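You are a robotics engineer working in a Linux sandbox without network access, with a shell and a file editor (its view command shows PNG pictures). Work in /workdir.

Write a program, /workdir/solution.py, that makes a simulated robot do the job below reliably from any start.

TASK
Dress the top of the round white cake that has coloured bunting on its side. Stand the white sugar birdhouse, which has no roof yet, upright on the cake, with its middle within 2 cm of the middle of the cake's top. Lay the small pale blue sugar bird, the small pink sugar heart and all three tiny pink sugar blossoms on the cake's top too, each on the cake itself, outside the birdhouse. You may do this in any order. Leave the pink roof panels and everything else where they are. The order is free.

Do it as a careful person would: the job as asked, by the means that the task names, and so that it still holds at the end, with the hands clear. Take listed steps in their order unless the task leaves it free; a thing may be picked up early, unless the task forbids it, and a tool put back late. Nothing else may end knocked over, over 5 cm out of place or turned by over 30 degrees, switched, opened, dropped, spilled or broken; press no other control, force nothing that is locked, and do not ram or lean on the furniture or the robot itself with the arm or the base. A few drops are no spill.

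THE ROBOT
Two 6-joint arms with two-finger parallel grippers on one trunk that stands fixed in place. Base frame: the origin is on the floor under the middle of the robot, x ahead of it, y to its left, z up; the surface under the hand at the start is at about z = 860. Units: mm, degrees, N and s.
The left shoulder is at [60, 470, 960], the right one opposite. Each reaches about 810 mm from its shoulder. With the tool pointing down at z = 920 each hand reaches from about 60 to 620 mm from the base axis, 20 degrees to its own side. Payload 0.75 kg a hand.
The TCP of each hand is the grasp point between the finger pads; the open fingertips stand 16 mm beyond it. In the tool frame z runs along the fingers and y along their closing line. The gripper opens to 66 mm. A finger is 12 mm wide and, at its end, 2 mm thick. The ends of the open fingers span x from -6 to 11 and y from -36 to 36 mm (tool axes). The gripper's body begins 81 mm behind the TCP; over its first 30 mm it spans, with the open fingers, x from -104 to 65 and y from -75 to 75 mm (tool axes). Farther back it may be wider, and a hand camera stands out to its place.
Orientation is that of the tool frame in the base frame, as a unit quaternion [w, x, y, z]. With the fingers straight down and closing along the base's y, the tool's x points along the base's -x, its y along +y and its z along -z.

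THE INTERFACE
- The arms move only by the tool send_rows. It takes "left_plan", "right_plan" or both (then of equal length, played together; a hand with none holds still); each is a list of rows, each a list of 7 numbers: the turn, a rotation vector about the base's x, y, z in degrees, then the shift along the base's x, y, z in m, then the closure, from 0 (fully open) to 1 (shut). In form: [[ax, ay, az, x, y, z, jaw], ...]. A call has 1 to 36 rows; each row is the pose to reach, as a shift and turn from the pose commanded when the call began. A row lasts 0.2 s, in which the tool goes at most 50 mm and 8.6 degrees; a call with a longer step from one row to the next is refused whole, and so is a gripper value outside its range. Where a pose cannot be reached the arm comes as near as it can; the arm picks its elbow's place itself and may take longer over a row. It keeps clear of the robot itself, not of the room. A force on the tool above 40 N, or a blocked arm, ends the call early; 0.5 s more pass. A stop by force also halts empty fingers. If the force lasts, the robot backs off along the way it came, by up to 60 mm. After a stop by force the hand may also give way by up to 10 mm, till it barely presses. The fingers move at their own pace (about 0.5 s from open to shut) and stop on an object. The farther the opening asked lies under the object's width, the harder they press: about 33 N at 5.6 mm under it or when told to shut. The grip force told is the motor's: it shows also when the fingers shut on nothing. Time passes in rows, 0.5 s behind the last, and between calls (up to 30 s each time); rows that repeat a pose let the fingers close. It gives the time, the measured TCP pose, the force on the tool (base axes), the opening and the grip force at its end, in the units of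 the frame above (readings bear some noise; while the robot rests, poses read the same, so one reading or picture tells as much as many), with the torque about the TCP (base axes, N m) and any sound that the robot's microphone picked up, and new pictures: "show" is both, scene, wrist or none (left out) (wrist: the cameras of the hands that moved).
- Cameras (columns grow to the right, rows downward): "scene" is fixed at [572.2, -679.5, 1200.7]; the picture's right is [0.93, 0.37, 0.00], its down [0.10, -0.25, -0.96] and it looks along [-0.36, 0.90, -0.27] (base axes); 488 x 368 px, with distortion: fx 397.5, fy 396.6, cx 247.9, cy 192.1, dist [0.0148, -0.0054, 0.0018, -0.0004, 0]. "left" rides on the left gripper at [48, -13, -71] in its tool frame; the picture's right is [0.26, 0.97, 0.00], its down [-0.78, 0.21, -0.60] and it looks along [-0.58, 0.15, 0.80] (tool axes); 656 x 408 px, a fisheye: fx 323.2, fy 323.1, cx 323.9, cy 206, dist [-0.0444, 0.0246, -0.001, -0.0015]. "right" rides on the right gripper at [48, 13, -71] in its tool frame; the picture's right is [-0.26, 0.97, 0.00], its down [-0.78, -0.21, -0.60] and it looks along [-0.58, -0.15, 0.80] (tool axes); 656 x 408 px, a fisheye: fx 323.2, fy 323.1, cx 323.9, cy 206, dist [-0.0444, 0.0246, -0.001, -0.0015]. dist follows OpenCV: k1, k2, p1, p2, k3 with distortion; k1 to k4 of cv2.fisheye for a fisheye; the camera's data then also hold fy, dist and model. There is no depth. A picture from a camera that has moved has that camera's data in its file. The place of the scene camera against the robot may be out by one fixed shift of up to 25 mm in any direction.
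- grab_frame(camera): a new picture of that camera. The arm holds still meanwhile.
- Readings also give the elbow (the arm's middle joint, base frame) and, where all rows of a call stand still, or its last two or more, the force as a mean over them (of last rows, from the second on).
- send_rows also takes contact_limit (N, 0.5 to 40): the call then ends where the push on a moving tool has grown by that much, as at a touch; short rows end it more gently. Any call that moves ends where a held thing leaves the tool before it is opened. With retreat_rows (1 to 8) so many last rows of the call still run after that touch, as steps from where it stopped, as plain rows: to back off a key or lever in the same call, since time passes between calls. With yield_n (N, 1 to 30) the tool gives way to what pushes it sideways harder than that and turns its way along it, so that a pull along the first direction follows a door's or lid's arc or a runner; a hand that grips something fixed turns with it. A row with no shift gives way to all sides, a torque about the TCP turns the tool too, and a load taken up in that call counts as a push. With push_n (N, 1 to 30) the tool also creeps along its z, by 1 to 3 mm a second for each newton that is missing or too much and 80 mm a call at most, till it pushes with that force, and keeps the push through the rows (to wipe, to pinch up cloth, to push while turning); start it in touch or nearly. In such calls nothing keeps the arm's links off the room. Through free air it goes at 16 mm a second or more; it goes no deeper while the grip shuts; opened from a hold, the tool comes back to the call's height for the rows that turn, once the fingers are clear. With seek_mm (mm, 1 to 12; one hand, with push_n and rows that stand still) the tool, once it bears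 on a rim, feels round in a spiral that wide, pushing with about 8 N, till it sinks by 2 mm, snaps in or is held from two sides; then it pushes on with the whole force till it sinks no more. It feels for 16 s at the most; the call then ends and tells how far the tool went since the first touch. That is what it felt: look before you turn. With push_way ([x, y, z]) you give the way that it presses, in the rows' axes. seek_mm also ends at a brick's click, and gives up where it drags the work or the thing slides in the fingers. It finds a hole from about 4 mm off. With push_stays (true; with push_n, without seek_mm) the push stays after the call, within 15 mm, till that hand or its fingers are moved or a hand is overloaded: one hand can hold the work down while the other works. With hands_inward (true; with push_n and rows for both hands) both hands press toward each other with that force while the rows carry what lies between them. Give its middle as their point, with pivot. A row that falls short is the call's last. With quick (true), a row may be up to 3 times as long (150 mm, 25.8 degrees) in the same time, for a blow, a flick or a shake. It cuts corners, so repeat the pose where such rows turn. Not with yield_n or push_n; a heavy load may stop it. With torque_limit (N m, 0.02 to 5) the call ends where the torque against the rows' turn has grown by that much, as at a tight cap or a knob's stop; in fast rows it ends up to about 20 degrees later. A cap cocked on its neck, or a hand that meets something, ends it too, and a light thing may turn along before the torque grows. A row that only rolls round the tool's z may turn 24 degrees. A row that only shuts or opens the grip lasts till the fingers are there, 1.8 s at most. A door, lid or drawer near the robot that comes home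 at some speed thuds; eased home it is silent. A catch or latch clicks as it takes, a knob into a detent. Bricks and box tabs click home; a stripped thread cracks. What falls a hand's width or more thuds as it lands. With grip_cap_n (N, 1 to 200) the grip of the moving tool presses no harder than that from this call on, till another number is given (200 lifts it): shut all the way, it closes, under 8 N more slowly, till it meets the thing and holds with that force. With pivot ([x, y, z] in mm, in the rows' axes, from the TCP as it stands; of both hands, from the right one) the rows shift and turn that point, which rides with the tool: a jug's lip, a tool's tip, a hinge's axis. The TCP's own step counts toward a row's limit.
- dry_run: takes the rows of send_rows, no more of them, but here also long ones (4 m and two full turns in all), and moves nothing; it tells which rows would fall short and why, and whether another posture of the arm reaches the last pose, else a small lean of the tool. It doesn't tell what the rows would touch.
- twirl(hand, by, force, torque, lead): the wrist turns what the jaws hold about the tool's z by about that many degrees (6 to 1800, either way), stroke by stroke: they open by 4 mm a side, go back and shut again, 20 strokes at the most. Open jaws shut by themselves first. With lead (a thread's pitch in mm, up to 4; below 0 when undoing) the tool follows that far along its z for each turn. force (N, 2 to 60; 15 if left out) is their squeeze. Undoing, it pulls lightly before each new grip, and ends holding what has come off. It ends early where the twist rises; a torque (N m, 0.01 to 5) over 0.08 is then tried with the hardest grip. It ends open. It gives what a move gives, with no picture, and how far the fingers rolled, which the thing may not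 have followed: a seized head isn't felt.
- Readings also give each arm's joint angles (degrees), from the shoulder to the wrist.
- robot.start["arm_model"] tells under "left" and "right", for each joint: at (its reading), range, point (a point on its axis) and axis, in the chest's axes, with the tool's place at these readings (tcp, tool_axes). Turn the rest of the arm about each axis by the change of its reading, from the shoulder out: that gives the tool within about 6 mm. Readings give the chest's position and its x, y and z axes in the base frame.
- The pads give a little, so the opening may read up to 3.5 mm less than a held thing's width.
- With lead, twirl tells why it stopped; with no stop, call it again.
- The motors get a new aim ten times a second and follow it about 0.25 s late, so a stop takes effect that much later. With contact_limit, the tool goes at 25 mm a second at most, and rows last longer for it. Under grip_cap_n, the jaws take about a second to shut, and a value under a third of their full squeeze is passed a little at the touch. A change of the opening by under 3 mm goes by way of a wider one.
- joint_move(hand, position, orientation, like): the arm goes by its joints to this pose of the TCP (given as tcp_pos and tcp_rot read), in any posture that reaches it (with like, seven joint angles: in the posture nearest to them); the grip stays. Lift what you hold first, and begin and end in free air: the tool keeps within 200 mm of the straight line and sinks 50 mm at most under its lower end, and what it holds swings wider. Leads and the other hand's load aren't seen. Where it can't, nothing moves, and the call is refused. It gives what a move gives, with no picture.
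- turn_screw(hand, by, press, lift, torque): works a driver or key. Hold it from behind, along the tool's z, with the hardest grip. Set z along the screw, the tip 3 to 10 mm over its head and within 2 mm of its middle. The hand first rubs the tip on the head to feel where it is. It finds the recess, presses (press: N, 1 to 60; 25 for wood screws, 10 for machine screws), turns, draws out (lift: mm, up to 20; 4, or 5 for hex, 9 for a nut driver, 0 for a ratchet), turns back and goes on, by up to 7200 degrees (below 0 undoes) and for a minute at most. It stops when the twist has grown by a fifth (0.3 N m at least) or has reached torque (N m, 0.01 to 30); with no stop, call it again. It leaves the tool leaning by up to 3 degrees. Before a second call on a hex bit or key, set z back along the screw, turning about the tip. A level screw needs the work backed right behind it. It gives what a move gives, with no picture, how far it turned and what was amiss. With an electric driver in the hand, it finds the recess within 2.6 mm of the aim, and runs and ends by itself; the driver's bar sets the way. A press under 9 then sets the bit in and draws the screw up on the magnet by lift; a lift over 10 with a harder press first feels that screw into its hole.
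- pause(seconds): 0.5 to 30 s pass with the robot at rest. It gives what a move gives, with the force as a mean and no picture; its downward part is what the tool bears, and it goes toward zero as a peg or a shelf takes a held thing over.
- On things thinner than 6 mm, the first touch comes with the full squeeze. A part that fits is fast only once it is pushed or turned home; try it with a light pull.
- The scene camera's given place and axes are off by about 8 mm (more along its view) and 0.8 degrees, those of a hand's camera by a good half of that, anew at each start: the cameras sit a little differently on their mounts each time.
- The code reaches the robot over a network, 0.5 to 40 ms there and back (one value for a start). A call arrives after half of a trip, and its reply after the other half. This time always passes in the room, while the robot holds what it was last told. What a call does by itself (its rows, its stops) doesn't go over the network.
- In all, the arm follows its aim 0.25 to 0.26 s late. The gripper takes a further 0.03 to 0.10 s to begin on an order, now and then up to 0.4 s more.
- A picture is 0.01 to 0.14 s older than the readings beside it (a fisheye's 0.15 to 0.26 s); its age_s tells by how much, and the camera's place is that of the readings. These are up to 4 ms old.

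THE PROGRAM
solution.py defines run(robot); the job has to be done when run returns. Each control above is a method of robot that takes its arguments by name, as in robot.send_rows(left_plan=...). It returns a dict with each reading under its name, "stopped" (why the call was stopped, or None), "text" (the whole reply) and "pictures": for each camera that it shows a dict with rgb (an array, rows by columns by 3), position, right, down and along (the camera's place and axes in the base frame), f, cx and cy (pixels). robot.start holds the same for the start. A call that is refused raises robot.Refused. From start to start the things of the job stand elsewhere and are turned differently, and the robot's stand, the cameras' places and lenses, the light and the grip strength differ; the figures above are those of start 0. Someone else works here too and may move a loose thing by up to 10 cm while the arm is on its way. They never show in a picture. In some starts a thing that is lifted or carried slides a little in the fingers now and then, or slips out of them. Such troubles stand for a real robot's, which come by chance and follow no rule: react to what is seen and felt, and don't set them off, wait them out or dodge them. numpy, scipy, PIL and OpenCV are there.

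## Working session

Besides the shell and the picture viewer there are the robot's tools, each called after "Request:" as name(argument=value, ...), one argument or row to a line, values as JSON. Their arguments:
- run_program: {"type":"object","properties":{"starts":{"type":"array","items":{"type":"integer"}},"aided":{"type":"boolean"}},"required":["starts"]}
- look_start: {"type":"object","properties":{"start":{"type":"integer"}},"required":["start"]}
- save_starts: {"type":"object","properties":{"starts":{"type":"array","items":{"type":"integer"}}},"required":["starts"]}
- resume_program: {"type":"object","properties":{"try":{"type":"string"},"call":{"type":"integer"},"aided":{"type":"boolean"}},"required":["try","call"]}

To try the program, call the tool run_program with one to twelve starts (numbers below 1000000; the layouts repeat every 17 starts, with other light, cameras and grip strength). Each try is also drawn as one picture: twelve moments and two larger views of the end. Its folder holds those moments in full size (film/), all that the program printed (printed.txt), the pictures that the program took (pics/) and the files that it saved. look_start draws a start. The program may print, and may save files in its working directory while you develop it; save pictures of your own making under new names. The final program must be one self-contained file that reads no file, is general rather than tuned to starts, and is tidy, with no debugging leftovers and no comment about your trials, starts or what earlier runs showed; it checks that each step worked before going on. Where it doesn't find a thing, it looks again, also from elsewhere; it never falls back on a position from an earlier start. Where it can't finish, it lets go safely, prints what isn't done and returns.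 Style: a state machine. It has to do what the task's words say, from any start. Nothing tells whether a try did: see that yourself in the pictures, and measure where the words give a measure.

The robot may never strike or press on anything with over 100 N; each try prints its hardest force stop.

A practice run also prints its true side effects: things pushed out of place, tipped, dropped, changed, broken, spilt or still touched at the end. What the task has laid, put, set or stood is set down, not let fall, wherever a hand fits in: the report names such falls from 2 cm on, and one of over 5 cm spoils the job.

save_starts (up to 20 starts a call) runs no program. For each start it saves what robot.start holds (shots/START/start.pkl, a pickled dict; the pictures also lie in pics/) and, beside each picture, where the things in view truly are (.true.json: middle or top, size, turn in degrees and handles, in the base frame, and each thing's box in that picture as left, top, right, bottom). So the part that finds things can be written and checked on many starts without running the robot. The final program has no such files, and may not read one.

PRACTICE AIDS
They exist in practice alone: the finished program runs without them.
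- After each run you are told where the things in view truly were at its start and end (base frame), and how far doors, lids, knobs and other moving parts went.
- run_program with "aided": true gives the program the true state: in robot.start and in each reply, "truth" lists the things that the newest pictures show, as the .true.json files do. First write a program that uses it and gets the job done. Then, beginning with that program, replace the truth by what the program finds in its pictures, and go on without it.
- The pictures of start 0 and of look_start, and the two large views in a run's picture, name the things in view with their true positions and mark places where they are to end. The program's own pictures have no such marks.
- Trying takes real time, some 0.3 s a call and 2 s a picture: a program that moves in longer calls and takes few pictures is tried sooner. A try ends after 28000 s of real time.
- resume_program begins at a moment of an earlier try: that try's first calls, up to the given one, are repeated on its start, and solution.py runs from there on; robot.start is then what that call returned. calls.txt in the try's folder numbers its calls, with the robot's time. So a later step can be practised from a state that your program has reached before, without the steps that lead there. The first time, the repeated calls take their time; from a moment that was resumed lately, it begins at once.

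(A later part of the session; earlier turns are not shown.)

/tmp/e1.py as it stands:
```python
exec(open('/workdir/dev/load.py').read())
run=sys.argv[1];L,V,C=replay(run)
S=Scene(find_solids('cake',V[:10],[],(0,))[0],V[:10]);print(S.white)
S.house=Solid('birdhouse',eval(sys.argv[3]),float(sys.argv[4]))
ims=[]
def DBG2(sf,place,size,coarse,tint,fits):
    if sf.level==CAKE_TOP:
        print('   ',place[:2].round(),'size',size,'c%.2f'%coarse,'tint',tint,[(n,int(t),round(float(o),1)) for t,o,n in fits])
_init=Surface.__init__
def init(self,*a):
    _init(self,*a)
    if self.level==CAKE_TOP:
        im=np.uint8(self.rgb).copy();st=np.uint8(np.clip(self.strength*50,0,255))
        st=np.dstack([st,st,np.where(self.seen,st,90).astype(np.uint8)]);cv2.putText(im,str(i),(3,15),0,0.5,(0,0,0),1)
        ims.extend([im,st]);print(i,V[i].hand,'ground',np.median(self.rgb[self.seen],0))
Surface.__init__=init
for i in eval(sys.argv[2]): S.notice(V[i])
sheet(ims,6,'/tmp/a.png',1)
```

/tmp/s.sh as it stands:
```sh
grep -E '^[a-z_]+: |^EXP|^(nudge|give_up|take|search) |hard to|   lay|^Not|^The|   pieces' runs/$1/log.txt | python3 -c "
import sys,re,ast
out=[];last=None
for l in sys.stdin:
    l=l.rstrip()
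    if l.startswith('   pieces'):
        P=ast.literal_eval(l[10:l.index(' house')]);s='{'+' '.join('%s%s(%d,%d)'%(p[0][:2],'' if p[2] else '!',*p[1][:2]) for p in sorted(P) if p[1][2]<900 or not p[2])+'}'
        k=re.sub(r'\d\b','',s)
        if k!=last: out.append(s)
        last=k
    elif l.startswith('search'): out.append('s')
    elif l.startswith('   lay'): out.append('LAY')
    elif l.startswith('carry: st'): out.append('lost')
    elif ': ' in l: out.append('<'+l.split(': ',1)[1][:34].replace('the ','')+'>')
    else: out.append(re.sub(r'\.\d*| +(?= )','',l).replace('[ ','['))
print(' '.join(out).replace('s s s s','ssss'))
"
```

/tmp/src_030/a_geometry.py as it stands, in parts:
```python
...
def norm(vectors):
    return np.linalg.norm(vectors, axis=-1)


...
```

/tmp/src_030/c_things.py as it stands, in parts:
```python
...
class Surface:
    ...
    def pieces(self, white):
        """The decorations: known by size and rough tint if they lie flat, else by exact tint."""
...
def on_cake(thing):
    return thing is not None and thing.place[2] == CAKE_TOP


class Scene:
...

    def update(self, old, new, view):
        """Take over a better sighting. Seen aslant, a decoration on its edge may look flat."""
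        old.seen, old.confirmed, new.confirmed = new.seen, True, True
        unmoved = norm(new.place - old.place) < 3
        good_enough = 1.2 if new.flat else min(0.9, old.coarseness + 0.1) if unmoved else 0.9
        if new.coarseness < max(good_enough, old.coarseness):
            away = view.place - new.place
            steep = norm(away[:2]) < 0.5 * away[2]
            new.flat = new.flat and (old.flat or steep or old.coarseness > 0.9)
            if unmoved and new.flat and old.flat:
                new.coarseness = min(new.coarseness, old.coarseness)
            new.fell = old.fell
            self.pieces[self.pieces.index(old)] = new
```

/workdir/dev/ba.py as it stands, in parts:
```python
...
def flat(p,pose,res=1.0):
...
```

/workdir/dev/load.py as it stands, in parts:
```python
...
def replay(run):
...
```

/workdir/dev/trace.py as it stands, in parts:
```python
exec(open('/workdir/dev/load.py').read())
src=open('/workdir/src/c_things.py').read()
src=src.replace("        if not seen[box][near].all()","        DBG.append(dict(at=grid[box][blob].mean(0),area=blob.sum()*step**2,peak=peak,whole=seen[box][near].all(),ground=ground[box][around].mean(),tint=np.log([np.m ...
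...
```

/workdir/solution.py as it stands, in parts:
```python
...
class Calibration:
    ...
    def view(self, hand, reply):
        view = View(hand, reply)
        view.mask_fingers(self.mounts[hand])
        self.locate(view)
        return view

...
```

```bash
cd /workdir; for r in runs/030_*; do echo "== ${r#runs/030_start}: $(grep -E '^[a-z_]+: |hard to|^Not|^nudge' $r/log.txt | cut -c1-66 | tr '\n' ';')"; done; ls runs/030_start7345 runs/030_start7345/pics | head -20; ls runs/030_start7345/pics | tail -6; cat runs/030_start7345/pics/$(ls runs/030_start7345/pics | grep json | tail -1) | head -c 700
```

```text
== 1003: 
== 10502: 
== 11777: align: the blossom isn't under the hand;carry: stopped in row 24 (right hand): the held thing left the too;
== 12345: 
== 2017: align: the bird isn't under the hand;
== 3150: 
== 4444: align: the heart isn't under the hand;
== 5291: take: the fingers missed the bird;
== 6006: 
== 7345: align: the blossom isn't under the hand;nudge heart [380.  32. 982. -20.  15.];
== 8120: 
== 9871: align: the bird isn't under the hand;
runs/030_start7345:
calls.txt
film
film.png
log.pkl
log.txt
pics
printed.txt
solution.py

runs/030_start7345/pics:
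000_left.json
000_left.png
000_right.json
000_right.png
000_scene.json
000_scene.png
003_left.json
003_left.png
005_left.json
211_right.json
211_right.png
212_right.json
212_right.png
215_left.json
215_left.png
{"position": [256.1, 164.6, 1146.0], "right": [0.7116, 0.7022, -0.0182], "down": [0.5238, -0.5132, 0.6798], "along": [0.4681, -0.4933, -0.7332], "f": 323.2, "cx": 323.9, "cy": 206.0, "fy": 323.1, "dist": [-0.0444, 0.0246, -0.001, -0.0015], "model": "fisheye", "age_s": 0.178}
```

```bash
cd /workdir; bash /tmp/s.sh 030_start7345; grep -n -B12 -A16 '^nudge heart' runs/030_start7345/log.txt | grep -v -E 'house fit|lower [0-9]|touch' | sed "s/\.0,/,/g; s/\.0\]/]/g; s/'//g" | cut -c1-240; grep -A12 '^take bird' runs/030_start5291/log.txt | grep -E 'take|width|close' | cut -c1-120;  cat > /tmp/last.py <<'E'
# the cake in the last hand-camera pictures of runs
import sys,glob,json,cv2,numpy as np
n=int(sys.argv[1]);tiles=[]
for run in sys.argv[2:]:
    fs=sorted(f for f in glob.glob(f'/workdir/runs/{run}/pics/*.png') if 'scene' not in f)[-n:]
    s=int(run.split('start')[1])%17;cake=np.array({1:(340,50),3:(340,50),9:(390,0)}.get(s,(340,0))+(975,),float)
    for f in fs:
        c=json.load(open(f[:-3]+'json'));im=cv2.imread(f)
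        p=np.array([c[k] for k in('right','down','along')])@(cake-c['position']);r=np.hypot(*p[:2]);a=np.arctan2(r,p[2])
        u,v=np.array([c['cx'],c['cy']])+c['f']*a*p[:2]/r
        t=cv2.getRectSubPix(im,(230,230),(float(u),float(v)));cv2.putText(t,run.split('start')[1],(3,16),0,0.55,(0,0,255),2);tiles.append(t)
while len(tiles)%6: tiles.append(0*tiles[0])
cv2.imwrite('/tmp/a.png',np.vstack([np.hstack(tiles[i:i+6]) for i in range(0,len(tiles),6)]))
E
python /tmp/last.py 3 030_start{1003,2017,4444,7345,8120,9871,12345} 029_start60
```

```text
{bi(368,324) bl(243,-180) bl(303,-180) bl(415,166) he(336,159)} take bird [368 322 882 14 0] LAY {bl(243,-180) bl(303,-180) bl(416,167) he(336,159)} take heart [338 160 882 -121 21] LAY {bl(243,-180) bl(303,-180) bl(415,168)} take blossom [415 167 882 -107 8] LAY {bl(243,-180) bl(303,-180)} <blossom isn't under hand> {bl(274,-256) bl(303,-182)} take blossom [303 -181 882 7 8] LAY {bl(275,-254)} take blossom [275 -257 882 38 26] LAY {he!(383,17)} nudge heart [380 32 982 -20 15] {} take birdhouse [394 -236 973 -1 21] LAY The cake is dressed
189-let_go blossom [321.  89. 966.  60.  26.]
190-verify blossom [321.  89. 985.  60.  26.]
191-   [pic 32 call 140 t 362]
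193-choose blossom [ 276.   -6. 1020.   60.    0.]
194-   pieces [(bird, [300, 59, 960], 1), (heart, [383, 17, 960], 0), (blossom, [397, 52, 960], 1), (blossom, [319, 6, 960], 1), (blossom, [322, 89, 960], 1)] house [ 393.53 -238.04  860.  ] cake [347.74  49.96 860.  ]
195-approach heart [ 276.   -6. 1020.   60.    0.]
196-   [pic 33 call 142 t 376.3]
198-align heart [ 370.   36. 1020.  -10.   15.]
199-   [pic 34 call 144 t 385.8]
201:nudge heart [380.  32. 982. -20.  15.]
202-   stroke [389.39  28.95 960.   -30.    15.  ] [ -8.   -13.86   0.     0.     0.  ] [381.25  14.85 960.  ] False
208-   nudged [ 3.12  3.65 -1.22] [-11.4, 21.1, -2.9]
209-   [pic 35 call 155 t 400.9]
211-choose heart [ 367.   23. 1020.  -30.   15.]
212-   pieces [(bird, [301, 59, 960], 1), (blossom, [397, 54, 960], 1), (blossom, [319, 7, 960], 1), (blossom, [323, 90, 960], 1), (heart, [378, 9, 960], 1)] house [ 394.22 -232.9   860.  ] cake [348.1   50.65 860.  ]
213-approach birdhouse [ 367.   23. 1020.  -30.   15.]
214-   [pic 36 call 157 t 412]
216-align birdhouse [ 345. -234. 1011.    1.   21.]
217-   [pic 37 call 160 t 416.7]
take bird [ 428.  122.  882. -172.   15.]
   close 13.3 4.4 [-0.56  0.08 -0.12] 6.6 117.7
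   close 13.3 5.0 [-0.56  0.08 -0.12] 6.1 118.6
   width 13.3 22.2 [-0.56  0.08  0.57]
take: the fingers missed the bird
take bird [438. 127. 882.  43.   0.]
   close 16.9 7.1 [-0.31 -1.11 -1.53] 7.2 158.5
   close 16.9 6.7 [-0.31 -1.11 -1.53] 7.0 159.5
   width 16.9 18.9 [-0.31 -1.11  0.77]
take birdhouse [ 446. -317.  973.   -0.   15.]
   close 45.4 9.8 [-0.19 -0.7  -2.42] 6.5 397.2
   close 45.4 9.7 [-0.19 -0.7  -2.42] 6.1 398.2
   width 45.4 45.0 [-0.19 -0.7  -2.42]
```

View /tmp/a.png

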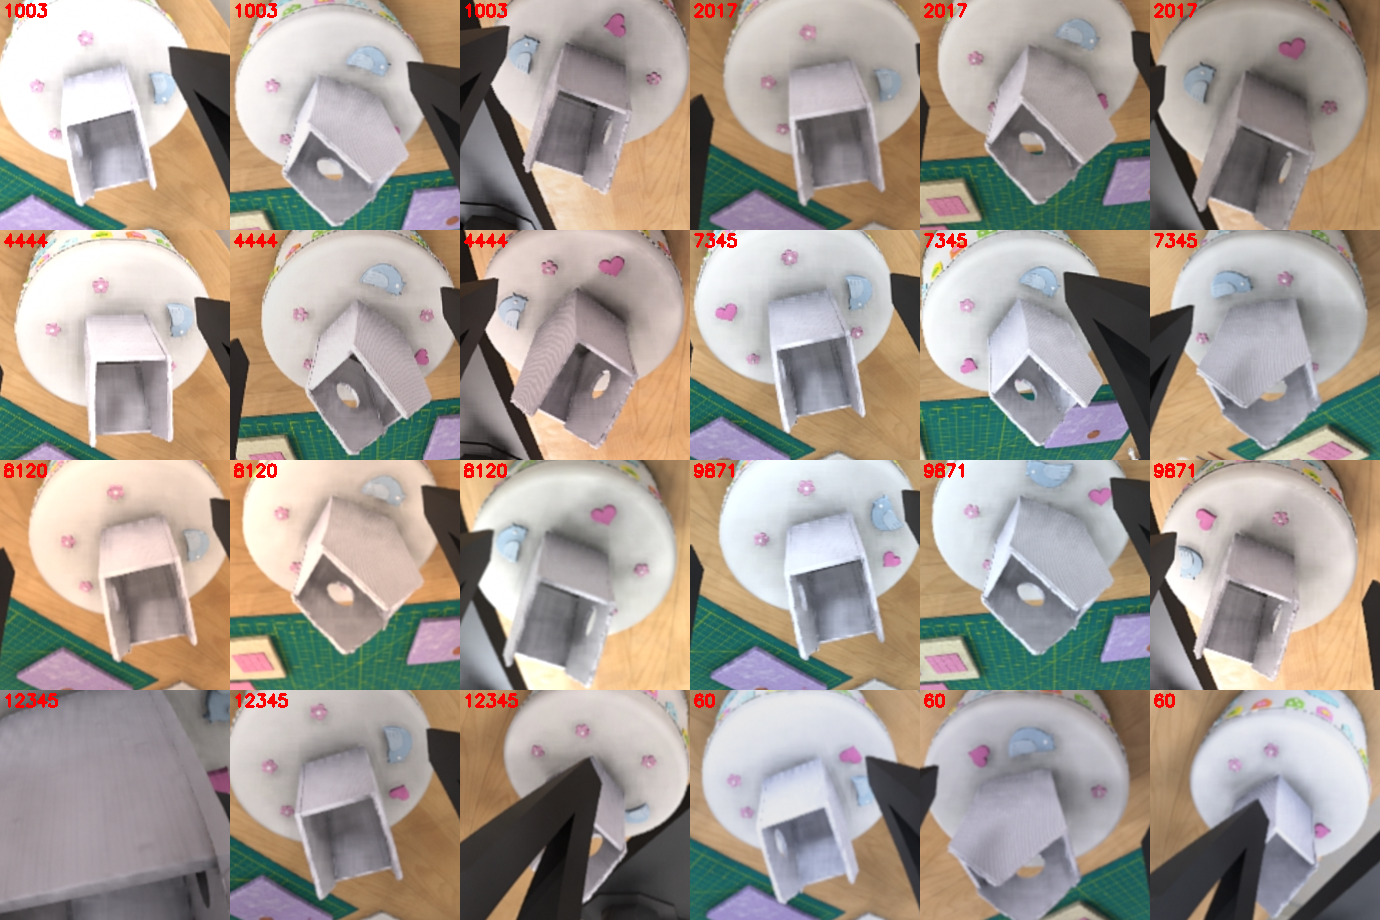

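```bash
cd /workdir; python /tmp/e1.py 030_start7345 "[17,21,28,32,33,34]" "(394,-238,860)" 0 | grep -v blossom
```

```text
{'left': array([-0.01,  0.01]), 'right': array([-0.01,  0.  ])}
17 left ground [207.39 209.65 211.88]
    [301.  61.] size [18.38 29.8 ] c0.47 tint [-0.12  0.09] [('bird', 0, 0.5)]
    [381.  15.] size [12.68 16.15] c0.65 tint [0.5  0.34] [('heart', 0, 0.2)]
21 left ground [213.39 215.62 218.29]
    [301.  61.] size [18.38 29.93] c0.53 tint [-0.12  0.09] [('bird', 0, 0.5)]
    [382.  15.] size [12.91 16.23] c0.67 tint [0.49 0.33] [('heart', 0, 0.1)]
28 right ground [202.93 204.01 206.19]
    [301.  58.] size [18.38 30.62] c0.74 tint [-0.12  0.11] [('bird', 0, 0.6)]
    [375. 110.] size [ 3.64 27.52] c1.24 tint [ 0.08 -0.08] []
    [381.  12.] size [13.46 16.15] c0.77 tint [0.46 0.34] [('heart', 0, 0.1)]
    [398.  93.] size [ 2.11 20.88] c1.23 tint [ 0.08 -0.08] []
32 right ground [226.04 227.82 229.2 ]
    [300.  59.] size [18.64 30.74] c0.70 tint [-0.12  0.11] [('bird', 0, 0.6)]
    [358. 116.] size [ 1.91 19.91] c1.21 tint [ 0.07 -0.07] []
    [394.  96.] size [ 3.85 31.11] c1.28 tint [ 0.06 -0.06] []
33 left ground [188.42 189.75 191.62]
    [322.  91.] size [ 9.09 10.83] c0.50 tint [0.26 0.16] []
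    [381.  14.] size [12.68 16.58] c0.57 tint [0.51 0.35] [('heart', 0, 0.2)]
    [416.  52.] size [ 1.4 20.3] c0.74 tint [ 0.08 -0.1 ] []
34 left ground [172.45 173.79 175.51]
    [381.  15.] size [12.92 16.63] c0.47 tint [0.51 0.36] [('heart', 0, 0.3)]
    [410.  73.] size [ 9.86 57.72] c0.65 tint [ 0.12 -0.15] []
```

View /tmp/a.png

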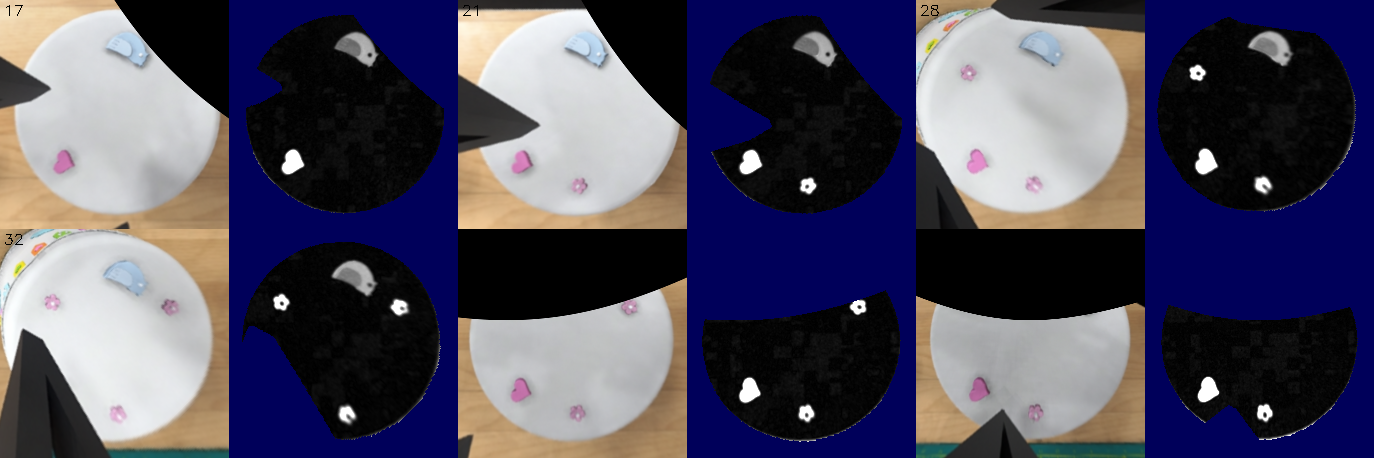

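```bash
cd /workdir; python /tmp/e1.py 030_start7345 "[16,20,24,27,31]" "(394,-238,860)" 0 | grep -v blossom; python - <<'E'
exec(open('/workdir/dev/load.py').read())
L,V,C=replay('030_start7345')
for i in (17,21,28,31,33,34):
    a=V[i].place-[381,15,960];print(i,(norm(a[:2])/a[2]).round(2))
E
```

```text
{'left': array([-0.01,  0.01]), 'right': array([-0.01,  0.  ])}
16 left ground [190.63 192.25 193.79]
    [368. -13.] size [ 1.44 21.47] c0.59 tint [ 0.1  -0.13] []
    [388.   6.] size [13.74 16.46] c0.55 tint [0.51 0.34] []
    [410.  30.] size [ 7.07 47.96] c0.57 tint [ 0.12 -0.15] []
20 left ground [208.02 209.75 212.27]
    [329. -10.] size [ 3.11 20.99] c1.22 tint [ 0.08 -0.11] []
    [327.  87.] size [ 8.4  12.21] c0.45 tint [0.28 0.17] []
    [415.  52.] size [ 2.8 23.8] c0.95 tint [ 0.07 -0.08] []
24 right ground [226.99 228.88 230.59]
    [296.  48.] size [17.7 23.5] c2.27 tint [-0.1   0.09] []
    [380.   7.] size [14.16 16.46] c2.28 tint [0.45 0.32] [('heart', 0, 0.2)]
27 right ground [197.21 199.23 200.11]
    [326.  12.] size [ 8.16 12.91] c0.42 tint [0.29 0.19] []
31 right ground [225.87 226.   227.59]
    [302.  63.] size [17.94 23.11] c0.30 tint [-0.13  0.11] []
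    [327.  98.] size [ 9.02 13.98] c0.53 tint [0.28 0.18] []
    [381.  13.] size [13.22 18.36] c0.66 tint [0.48 0.34] [('heart', 1, 0.1)]
17 0.68
21 0.71
28 0.86
31 1.38
33 0.65
34 0.84
```

```bash
cd /workdir; cat > /tmp/edit4.py <<'E'
p='/workdir/src/c_things.py';s=open(p).read()
old=s[s.index('    def update(self, old, new, view):'):]
new='''    def update(self, old, new, view):
        """Take over a better sighting. A slanting view may mislead about whether it lies flat."""
        old.seen, old.confirmed, new.confirmed = new.seen, True, True
        unmoved, away = norm(new.place - old.place) < 3, view.place - new.place
        slant = norm(away[:2]) / away[2]
        if on_cake(old) and old.flat and not new.flat and slant > 1.1:
            return
        good_enough = 1.2 if new.flat else min(0.9, old.coarseness + 0.1) if unmoved else 0.9
        if new.coarseness < max(good_enough, old.coarseness):
            new.flat = new.flat and (old.flat or slant < 0.5 or old.coarseness > 0.9)
            if unmoved and new.flat and old.flat:
                new.coarseness = min(new.coarseness, old.coarseness)
            new.fell = old.fell
            self.pieces[self.pieces.index(old)] = new
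'''
open(p,'w').write(s.replace(old,new))
E
python /tmp/edit4.py; ./build.sh; cp -r src /tmp/src_031; awk 'length>100{print FNR": "length": "$0}' solution.py; grep -n -i -E 'DBG|trial|start [0-9]|open\(|pickle|truth|earlier|runs/' solution.py; grep -n 'print(' solution.py; python -c "import solution; print('ok')"; grep -n -B1 -A1 -E '^\s*$' solution.py | awk 'NR<0'; python - <<'E'
s=open('/workdir/solution.py').read()
import re
print('triple blanks',len(re.findall(r'\n\n\n\n',s)),'trailing ws',len(re.findall(r'[ \t]+\n',s)))
E
```

```text
1821 lines
229:    def footprint(self, points):
296:        self.seen = ((both[..., 1] > 0.99) & (view.footprint(grid) < 2.6)).astype(np.float32)
691:        self.seen = seen = (view.sample(usable, grid) > 0.99) & (view.footprint(grid) < 2.4)
717:        return (self.view.footprint(place) < 1.4 and self.seen[box].sum() == 15 * 15
747:            widths, coarseness = np.ptp(outline @ ways.T, axis=0), self.view.footprint(place)
1443:                print(f"{state.__name__}: {trouble}")
1450:        print("Not done, or not seen done: " + ", ".join(undone) if undone
1598:            print("The cake wasn't found, or the pictures of the table don't agree.")
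1774:        print(f"The {self.thing.name} is hard to see where it was set down.")
ok
triple blanks 0 trailing ws 0
```

Request:
run_program(
  starts=[20002,31415,42425,53537,64649,75758,86871,97980,108110,219234,330342,441456],
)

```text
start 20002: the program ran to its end; ended at 425 s after 161 calls; force stops 0; side effects: none; picture: runs/031_start20002/film.png
truly, at the start (base frame, mm): sugar bird middle [455.0, 281.0, 862.0], turned -100.0 degrees; display cake top top [340.0, 0.0, 960.0], turned -90.0 degrees; sugar blossom middle [281.0, -134.0, 862.0], turned -126.0 degrees; sugar blossom middle [413.0, -279.0, 862.0], turned -19.0 degrees; sugar blossom middle [401.0, 311.0, 862.0], turned -22.0 degrees; sugar heart middle [456.0, 87.0, 861.0], turned -51.0 degrees; sugar birdhouse middle [355.0, -233.0, 905.0], turned 0.0 degrees; display cake middle [340.0, 0.0, 910.0], turned -90.0 degrees; drying pad middle [635.0, 195.0, 869.0], turned -94.0 degrees; sugar disc middle [660.0, 197.0, 876.0], turned -90.0 degrees
truly, at the end (base frame, mm): sugar bird middle [299.0, 33.0, 962.0], turned 105.0 degrees; display cake top top [340.0, 0.0, 960.0], turned -90.0 degrees; sugar blossom middle [318.0, -46.0, 962.0], turned -44.0 degrees; sugar blossom middle [387.0, -1.0, 962.0], turned -60.0 degrees; sugar heart middle [367.0, 47.0, 961.0], turned -76.0 degrees; sugar birdhouse middle [341.0, -1.0, 1005.0], turned -156.0 degrees
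truly, parts that move: plunger button slides from 0 (shut) to 5 (open) mm: -0 at the start, -0 to -0 on the way, -0 at the end; turntable plate turns from 0 (shut) to 360 (open) degrees: -0 at the start, -0 to -0 on the way, -0 at the end; kitchen scale tare button slides from 0 (shut) to 2 (open) mm: -0 at the start, -0 to -0 on the way, -0 at the end
The cake is dressed.

start 31415: the program ran to its end; ended at 421 s after 165 calls; force stops 0; side effects: none; picture: runs/031_start31415/film.png
truly, at the start (base frame, mm): sugar bird middle [482.0, 270.0, 862.0], turned -18.0 degrees; display cake top top [340.0, 0.0, 960.0], turned -90.0 degrees; sugar blossom middle [368.0, -287.0, 862.0], turned -130.0 degrees; sugar blossom middle [331.0, -202.0, 862.0], turned 30.0 degrees; sugar blossom middle [405.0, 233.0, 862.0], turned -115.0 degrees; sugar heart middle [371.0, 257.0, 861.0], turned 145.0 degrees; sugar birdhouse middle [422.0, -307.0, 905.0], turned 0.0 degrees; display cake middle [340.0, 0.0, 910.0], turned -90.0 degrees; kitchen scale tare button middle [524.0, 680.0, 879.0], slid to -0.0 (shut 0.0, open 2.0); dried paste offcut middle [541.0, 624.0, 862.0], turned -55.0 degrees; sugar roof panel middle [642.0, -153.0, 877.0], turned -84.0 degrees; drying pad middle [645.0, -195.0, 869.0], turned -87.0 degrees; sugar roof panel middle [648.0, -237.0, 877.0], turned -93.0 degrees; gum paste ball middle [600.0, 530.0, 884.0]; kitchen scale middle [610.0, 735.0, 869.0], turned -90.0 degrees
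truly, at the end (base frame, mm): sugar bird middle [295.0, 7.0, 962.0], turned -77.0 degrees; display cake top top [341.0, 1.0, 960.0], turned -91.0 degrees; sugar blossom middle [384.0, -19.0, 962.0], turned -69.0 degrees; sugar blossom middle [317.0, -43.0, 962.0], turned 40.0 degrees; sugar blossom middle [367.0, 43.0, 962.0], turned -153.0 degrees; sugar heart middle [319.0, 45.0, 961.0], turned 93.0 degrees; sugar birdhouse middle [339.0, -1.0, 1005.0], turned 50.0 degrees
truly, parts that move: kitchen scale tare button slides from 0 (shut) to 2 (open) mm: -0 at the start, -0 to -0 on the way, -0 at the end; plunger button slides from 0 (shut) to 5 (open) mm: -0 at the start, -0 to -0 on the way, -0 at the end; turntable plate turns from 0 (shut) to 360 (open) degrees: -0 at the start, -0 to -0 on the way, -0 at the end
align: the bird isn't under the hand
The cake is dressed.

start 42425: the program ran to its end; ended at 430 s after 165 calls; force stops 0; side effects: none; picture: runs/031_start42425/film.png
truly, at the start (base frame, mm): sugar bird middle [455.0, 281.0, 862.0], turned -100.0 degrees; display cake top top [340.0, 0.0, 960.0], turned -90.0 degrees; sugar blossom middle [281.0, -134.0, 862.0], turned -126.0 degrees; sugar blossom middle [413.0, -279.0, 862.0], turned -19.0 degrees; sugar blossom middle [401.0, 311.0, 862.0], turned -22.0 degrees; sugar heart middle [456.0, 87.0, 861.0], turned -51.0 degrees; sugar birdhouse middle [355.0, -233.0, 905.0], turned 0.0 degrees; display cake middle [340.0, 0.0, 910.0], turned -90.0 degrees
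truly, at the end (base frame, mm): sugar bird middle [298.0, 32.0, 962.0], turned 106.0 degrees; display cake top top [341.0, 0.0, 960.0], turned -90.0 degrees; sugar blossom middle [316.0, -44.0, 962.0], turned -64.0 degrees; sugar blossom middle [363.0, 44.0, 962.0], turned -79.0 degrees; sugar heart middle [385.0, -22.0, 961.0], turned -17.0 degrees; sugar birdhouse middle [341.0, 0.0, 1005.0], turned 60.0 degrees
truly, parts that move: plunger button slides from 0 (shut) to 5 (open) mm: -0 at the start, -0 to -0 on the way, -0 at the end; turntable plate turns from 0 (shut) to 360 (open) degrees: -0 at the start, -0 to -0 on the way, -0 at the end; kitchen scale tare button slides from 0 (shut) to 2 (open) mm: -0 at the start, -0 to -0 on the way, -0 at the end
align: the heart isn't under the hand
The cake is dressed.

start 53537: the program ran to its end; ended at 425 s after 165 calls; force stops 0; side effects: none; picture: runs/031_start53537/film.png
truly, at the start (base frame, mm): sugar bird middle [422.0, 124.0, 862.0], turned 33.0 degrees; display cake top top [340.0, 0.0, 960.0], turned -90.0 degrees; sugar blossom middle [301.0, -209.0, 862.0], turned 55.0 degrees; sugar blossom middle [512.0, 257.0, 862.0], turned -107.0 degrees; sugar heart middle [263.0, 134.0, 861.0], turned -84.0 degrees; sugar birdhouse middle [441.0, -316.0, 905.0], turned 0.0 degrees; display cake middle [340.0, 0.0, 910.0], turned -90.0 degrees; sugar perch middle [602.0, 245.0, 880.0], turned -90.0 degrees
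truly, at the end (base frame, mm): sugar bird middle [293.0, 17.0, 962.0], turned 142.0 degrees; display cake top top [340.0, -1.0, 960.0], turned -89.0 degrees; sugar blossom middle [313.0, -45.0, 962.0], turned 93.0 degrees; sugar blossom middle [361.0, 40.0, 962.0], turned 152.0 degrees; sugar heart middle [390.0, -2.0, 961.0], turned -83.0 degrees; sugar birdhouse middle [339.0, 2.0, 1005.0], turned 65.0 degrees
truly, parts that move: plunger button slides from 0 (shut) to 5 (open) mm: -0 at the start, -0 to -0 on the way, -0 at the end; turntable plate turns from 0 (shut) to 360 (open) degrees: -0 at the start, -0 to -0 on the way, -0 at the end; kitchen scale tare button slides from 0 (shut) to 2 (open) mm: -0 at the start, -0 to -0 on the way, -0 at the end
align: the blossom isn't under the hand
The cake is dressed.

start 64649: the program ran to its end; ended at 538 s after 194 calls; force stops 0; side effects: none; picture: runs/031_start64649/film.png
truly, at the start (base frame, mm): sugar bird middle [371.0, 112.0, 862.0], turned 34.0 degrees; display cake top top [340.0, 0.0, 960.0], turned -90.0 degrees; sugar blossom middle [339.0, -292.0, 862.0], turned -123.0 degrees; sugar blossom middle [400.0, -252.0, 862.0], turned -148.0 degrees; sugar blossom middle [477.0, 128.0, 862.0], turned -152.0 degrees; sugar heart middle [403.0, 150.0, 861.0], turned 63.0 degrees; sugar birdhouse middle [451.0, -305.0, 905.0], turned 0.0 degrees; display cake middle [340.0, 0.0, 910.0], turned -90.0 degrees; sugar roof panel middle [642.0, -153.0, 877.0], turned -84.0 degrees; drying pad middle [645.0, -195.0, 869.0], turned -87.0 degrees; sugar roof panel middle [648.0, -237.0, 877.0], turned -93.0 degrees
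truly, at the end (base frame, mm): sugar bird middle [382.0, 17.0, 962.0], turned 145.0 degrees; display cake top top [340.0, 1.0, 960.0], turned -90.0 degrees; sugar blossom middle [314.0, -41.0, 962.0], turned -124.0 degrees; sugar blossom middle [291.0, 9.0, 962.0], turned -148.0 degrees; sugar heart middle [316.0, 43.0, 961.0], turned -17.0 degrees; sugar birdhouse middle [334.0, 6.0, 1005.0], turned 76.0 degrees
truly, parts that move: plunger button slides from 0 (shut) to 5 (open) mm: -0 at the start, -0 to -0 on the way, -0 at the end; turntable plate turns from 0 (shut) to 360 (open) degrees: -0 at the start, -0 to -0 on the way, -0 at the end
take: the bird has left the fingers
The cake is dressed.

start 75758: the program ran to its end; ended at 618 s after 206 calls; force stops 0; side effects: none; picture: runs/031_start75758/film.png
truly, at the start (base frame, mm): sugar bird middle [475.0, 78.0, 862.0], turned -77.0 degrees; display cake top top [340.0, 0.0, 960.0], turned -90.0 degrees; sugar blossom middle [381.0, -176.0, 862.0], turned 124.0 degrees; sugar blossom middle [370.0, -233.0, 862.0], turned -135.0 degrees; sugar heart middle [262.0, 127.0, 861.0], turned -52.0 degrees; sugar birdhouse middle [435.0, -152.0, 905.0], turned 0.0 degrees; display cake middle [340.0, 0.0, 910.0], turned -90.0 degrees
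truly, at the end (base frame, mm): sugar bird middle [360.0, -42.0, 962.0], turned -22.0 degrees; display cake top top [340.0, 0.0, 960.0], turned -90.0 degrees; sugar blossom middle [315.0, -41.0, 962.0], turned -119.0 degrees; sugar blossom middle [314.0, 43.0, 962.0], turned -40.0 degrees; sugar heart middle [290.0, 13.0, 961.0], turned -37.0 degrees; sugar birdhouse middle [338.0, -1.0, 1005.0], turned 50.0 degrees
truly, parts that move: plunger button slides from 0 (shut) to 5 (open) mm: -0 at the start, -0 to -0 on the way, -0 at the end; turntable plate turns from 0 (shut) to 360 (open) degrees: -0 at the start, -0 to -0 on the way, -0 at the end
align: the bird isn't under the hand
take: the fingers missed the bird
The cake is dressed.

start 86871: the program ran to its end; ended at 398 s after 158 calls; force stops 0; side effects: none; picture: runs/031_start86871/film.png
truly, at the start (base frame, mm): sugar bird middle [363.0, 326.0, 862.0], turned 58.0 degrees; display cake top top [340.0, 50.0, 960.0], turned -90.0 degrees; sugar blossom middle [235.0, -180.0, 862.0], turned 166.0 degrees; sugar blossom middle [296.0, -180.0, 862.0], turned -172.0 degrees; sugar blossom middle [409.0, 167.0, 862.0], turned 37.0 degrees; sugar heart middle [332.0, 160.0, 861.0], turned 104.0 degrees; sugar birdhouse middle [387.0, -236.0, 905.0], turned 0.0 degrees; display cake middle [340.0, 50.0, 910.0], turned -90.0 degrees; sugar roof panel middle [642.0, -103.0, 877.0], turned -84.0 degrees
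truly, at the end (base frame, mm): sugar bird middle [296.0, 53.0, 962.0], turned -75.0 degrees; display cake top top [345.0, 47.0, 960.0], turned -89.0 degrees; sugar blossom middle [319.0, 2.0, 962.0], turned 168.0 degrees; sugar blossom middle [322.0, 93.0, 962.0], turned 44.0 degrees; sugar heart middle [381.0, 7.0, 961.0], turned 163.0 degrees; sugar birdhouse middle [344.0, 50.0, 1005.0], turned 61.0 degrees
truly, parts that move: plunger button slides from 0 (shut) to 5 (open) mm: -0 at the start, -0 to -0 on the way, -0 at the end; turntable plate turns from 0 (shut) to 360 (open) degrees: -0 at the start, -0 to -0 on the way, -0 at the end
The cake is dressed.

start 97980: the program ran to its end; ended at 444 s after 168 calls; force stops 0; side effects: none; picture: runs/031_start97980/film.png
truly, at the start (base frame, mm): sugar bird middle [438.0, 193.0, 862.0], turned 88.0 degrees; display cake top top [390.0, 0.0, 960.0], turned -90.0 degrees; sugar blossom middle [402.0, -278.0, 862.0], turned -72.0 degrees; sugar blossom middle [505.0, 139.0, 862.0], turned -20.0 degrees; sugar heart middle [376.0, 179.0, 861.0], turned -33.0 degrees; sugar birdhouse middle [547.0, -100.0, 905.0], turned 0.0 degrees; display cake middle [390.0, 0.0, 910.0], turned -90.0 degrees
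truly, at the end (base frame, mm): sugar bird middle [359.0, 42.0, 962.0], turned 64.0 degrees; display cake top top [390.0, 0.0, 960.0], turned -90.0 degrees; sugar blossom middle [365.0, -42.0, 962.0], turned -48.0 degrees; sugar blossom middle [414.0, 46.0, 962.0], turned 27.0 degrees; sugar heart middle [339.0, 3.0, 961.0], turned -37.0 degrees; sugar birdhouse middle [391.0, 4.0, 1005.0], turned 55.0 degrees
truly, parts that move: turntable plate turns from 0 (shut) to 360 (open) degrees: -0 at the start, -0 to -0 on the way, -0 at the end; plunger button slides from 0 (shut) to 5 (open) mm: -0 at the start, -0 to -0 on the way, -0 at the end
align: the blossom isn't under the hand
The cake is dressed.

start 108110: the program ran to its end; ended at 565 s after 223 calls; force stops 0; side effects: none; picture: runs/031_start108110/film.png
truly, at the start (base frame, mm): sugar bird middle [423.0, 130.0, 862.0], turned -25.0 degrees; display cake top top [340.0, 0.0, 960.0], turned -90.0 degrees; sugar blossom middle [243.0, -71.0, 862.0], turned -93.0 degrees; sugar blossom middle [480.0, 241.0, 862.0], turned -19.0 degrees; sugar heart middle [259.0, 153.0, 861.0], turned -173.0 degrees; sugar birdhouse middle [459.0, -151.0, 905.0], turned 0.0 degrees; display cake middle [340.0, 0.0, 910.0], turned -90.0 degrees; sugar roof panel middle [642.0, -153.0, 877.0], turned -84.0 degrees
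truly, at the end (base frame, mm): sugar bird middle [299.0, 13.0, 962.0], turned -78.0 degrees; display cake top top [341.0, 0.0, 960.0], turned -90.0 degrees; sugar blossom middle [386.0, -19.0, 962.0], turned -57.0 degrees; sugar blossom middle [326.0, 46.0, 962.0], turned 2.0 degrees; sugar heart middle [358.0, 47.0, 961.0], turned 19.0 degrees; sugar birdhouse middle [341.0, -1.0, 1005.0], turned 47.0 degrees
truly, parts that move: plunger button slides from 0 (shut) to 5 (open) mm: -0 at the start, -0 to -0 on the way, -0 at the end; turntable plate turns from 0 (shut) to 360 (open) degrees: -0 at the start, -0 to -0 on the way, -0 at the end
carry: stopped in row 11 (left hand): the held thing left the tool; the commanded pose is now the measured one
align: the birdhouse isn't under the hand
align: the birdhouse isn't under the hand
align: the birdhouse isn't under the hand
align: the birdhouse isn't under the hand
align: the birdhouse isn't under the hand
align: the birdhouse isn't under the hand
The cake is dressed.

start 219234: the program ran to its end; ended at 400 s after 157 calls; force stops 0; side effects: none; picture: runs/031_start219234/film.png
truly, at the start (base frame, mm): sugar bird middle [492.0, 254.0, 862.0], turned 4.0 degrees; display cake top top [340.0, 0.0, 960.0], turned -90.0 degrees; sugar blossom middle [428.0, -231.0, 862.0], turned -125.0 degrees; sugar blossom middle [255.0, -219.0, 862.0], turned 166.0 degrees; sugar blossom middle [345.0, 295.0, 862.0], turned 173.0 degrees; sugar heart middle [258.0, 172.0, 861.0], turned 99.0 degrees; sugar birdhouse middle [477.0, -70.0, 905.0], turned 0.0 degrees; display cake middle [340.0, 0.0, 910.0], turned -90.0 degrees
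truly, at the end (base frame, mm): sugar bird middle [305.0, 30.0, 962.0], turned -75.0 degrees; display cake top top [339.0, 1.0, 960.0], turned -89.0 degrees; sugar blossom middle [313.0, -43.0, 962.0], turned 166.0 degrees; sugar blossom middle [388.0, 1.0, 962.0], turned 155.0 degrees; sugar heart middle [367.0, 45.0, 961.0], turned 13.0 degrees; sugar birdhouse middle [340.0, 0.0, 1005.0], turned 60.0 degrees
truly, parts that move: plunger button slides from 0 (shut) to 5 (open) mm: -0 at the start, -0 to -0 on the way, -0 at the end; turntable plate turns from 0 (shut) to 360 (open) degrees: -0 at the start, -0 to -0 on the way, -0 at the end
The cake is dressed.

start 330342: the program ran to its end; ended at 509 s after 184 calls; force stops 0; side effects: none; picture: runs/031_start330342/film.png
truly, at the start (base frame, mm): sugar bird middle [371.0, 112.0, 862.0], turned 34.0 degrees; display cake top top [340.0, 0.0, 960.0], turned -90.0 degrees; sugar blossom middle [339.0, -292.0, 862.0], turned -123.0 degrees; sugar blossom middle [400.0, -252.0, 862.0], turned -149.0 degrees; sugar blossom middle [477.0, 128.0, 862.0], turned -152.0 degrees; sugar heart middle [403.0, 150.0, 861.0], turned 62.0 degrees; sugar birdhouse middle [451.0, -305.0, 905.0], turned 0.0 degrees; display cake middle [340.0, 0.0, 910.0], turned -90.0 degrees
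truly, at the end (base frame, mm): sugar bird middle [383.0, 5.0, 962.0], turned 136.0 degrees; display cake top top [340.0, 0.0, 960.0], turned -90.0 degrees; sugar blossom middle [314.0, -42.0, 962.0], turned -64.0 degrees; sugar blossom middle [377.0, -25.0, 962.0], turned -67.0 degrees; sugar blossom middle [292.0, 12.0, 962.0], turned 172.0 degrees; sugar heart middle [313.0, 40.0, 961.0], turned 2.0 degrees; sugar birdhouse middle [340.0, 3.0, 1005.0], turned 51.0 degrees
truly, parts that move: plunger button slides from 0 (shut) to 5 (open) mm: -0 at the start, -0 to -0 on the way, -0 at the end; turntable plate turns from 0 (shut) to 360 (open) degrees: -0 at the start, -0 to -0 on the way, -0 at the end
align: the heart isn't under the hand
The cake is dressed.

start 441456: the program ran to its end; ended at 401 s after 157 calls; force stops 0; side effects: none; picture: runs/031_start441456/film.png
truly, at the start (base frame, mm): sugar bird middle [503.0, 207.0, 862.0], turned 102.0 degrees; display cake top top [340.0, 0.0, 960.0], turned -90.0 degrees; sugar blossom middle [454.0, -238.0, 862.0], turned 72.0 degrees; sugar blossom middle [373.0, -131.0, 862.0], turned 65.0 degrees; sugar blossom middle [403.0, 236.0, 862.0], turned 31.0 degrees; sugar heart middle [427.0, 162.0, 861.0], turned -27.0 degrees; sugar birdhouse middle [329.0, -240.0, 905.0], turned 0.0 degrees; display cake middle [340.0, 0.0, 910.0], turned -90.0 degrees; drying pad middle [635.0, 195.0, 869.0], turned -94.0 degrees; sugar disc middle [660.0, 197.0, 876.0], turned -90.0 degrees
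truly, at the end (base frame, mm): sugar bird middle [306.0, 27.0, 962.0], turned -74.0 degrees; display cake top top [340.0, 0.0, 960.0], turned -90.0 degrees; sugar blossom middle [314.0, -43.0, 962.0], turned 24.0 degrees; sugar blossom middle [390.0, -1.0, 962.0], turned 11.0 degrees; sugar heart middle [364.0, 45.0, 961.0], turned -56.0 degrees; sugar birdhouse middle [339.0, 2.0, 1005.0], turned 61.0 degrees
truly, parts that move: plunger button slides from 0 (shut) to 5 (open) mm: -0 at the start, -0 to -0 on the way, -0 at the end; turntable plate turns from 0 (shut) to 360 (open) degrees: -0 at the start, -0 to -0 on the way, -0 at the end
The cake is dressed.
```

```bash
cd /workdir; cp solution.py /tmp/solution_031.py; python /tmp/last.py 3 031_start{20002,42425,53537,64649,75758,86871,97980,108110,219234,441456}; cp /tmp/a.png /tmp/b.png; ls runs/031_start108110/pics/*.png | sed 's/.*\///; s/.png//' | tr '\n' ' '
```

```text
000_left 000_right 000_scene 003_left 005_left 007_left 010_left 011_left 014_right 016_right 018_right 021_right 022_right 028_left 032_left 044_left 049_left 050_left 054_left 065_left 076_left 079_left 083_left 095_left 105_left 106_left 110_left 124_left 134_left 137_right 140_right 150_right 160_right 161_right 165_right 168_right 169_right 172_right 176_right 177_right 180_right 183_right 184_right 188_right 191_right 192_right 196_right 199_right 200_right 204_right 207_right 208_right 211_right 220_right 228_right 232_right 233_right 234_right 238_right 247_right 258_right 260_right 262_left 
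```

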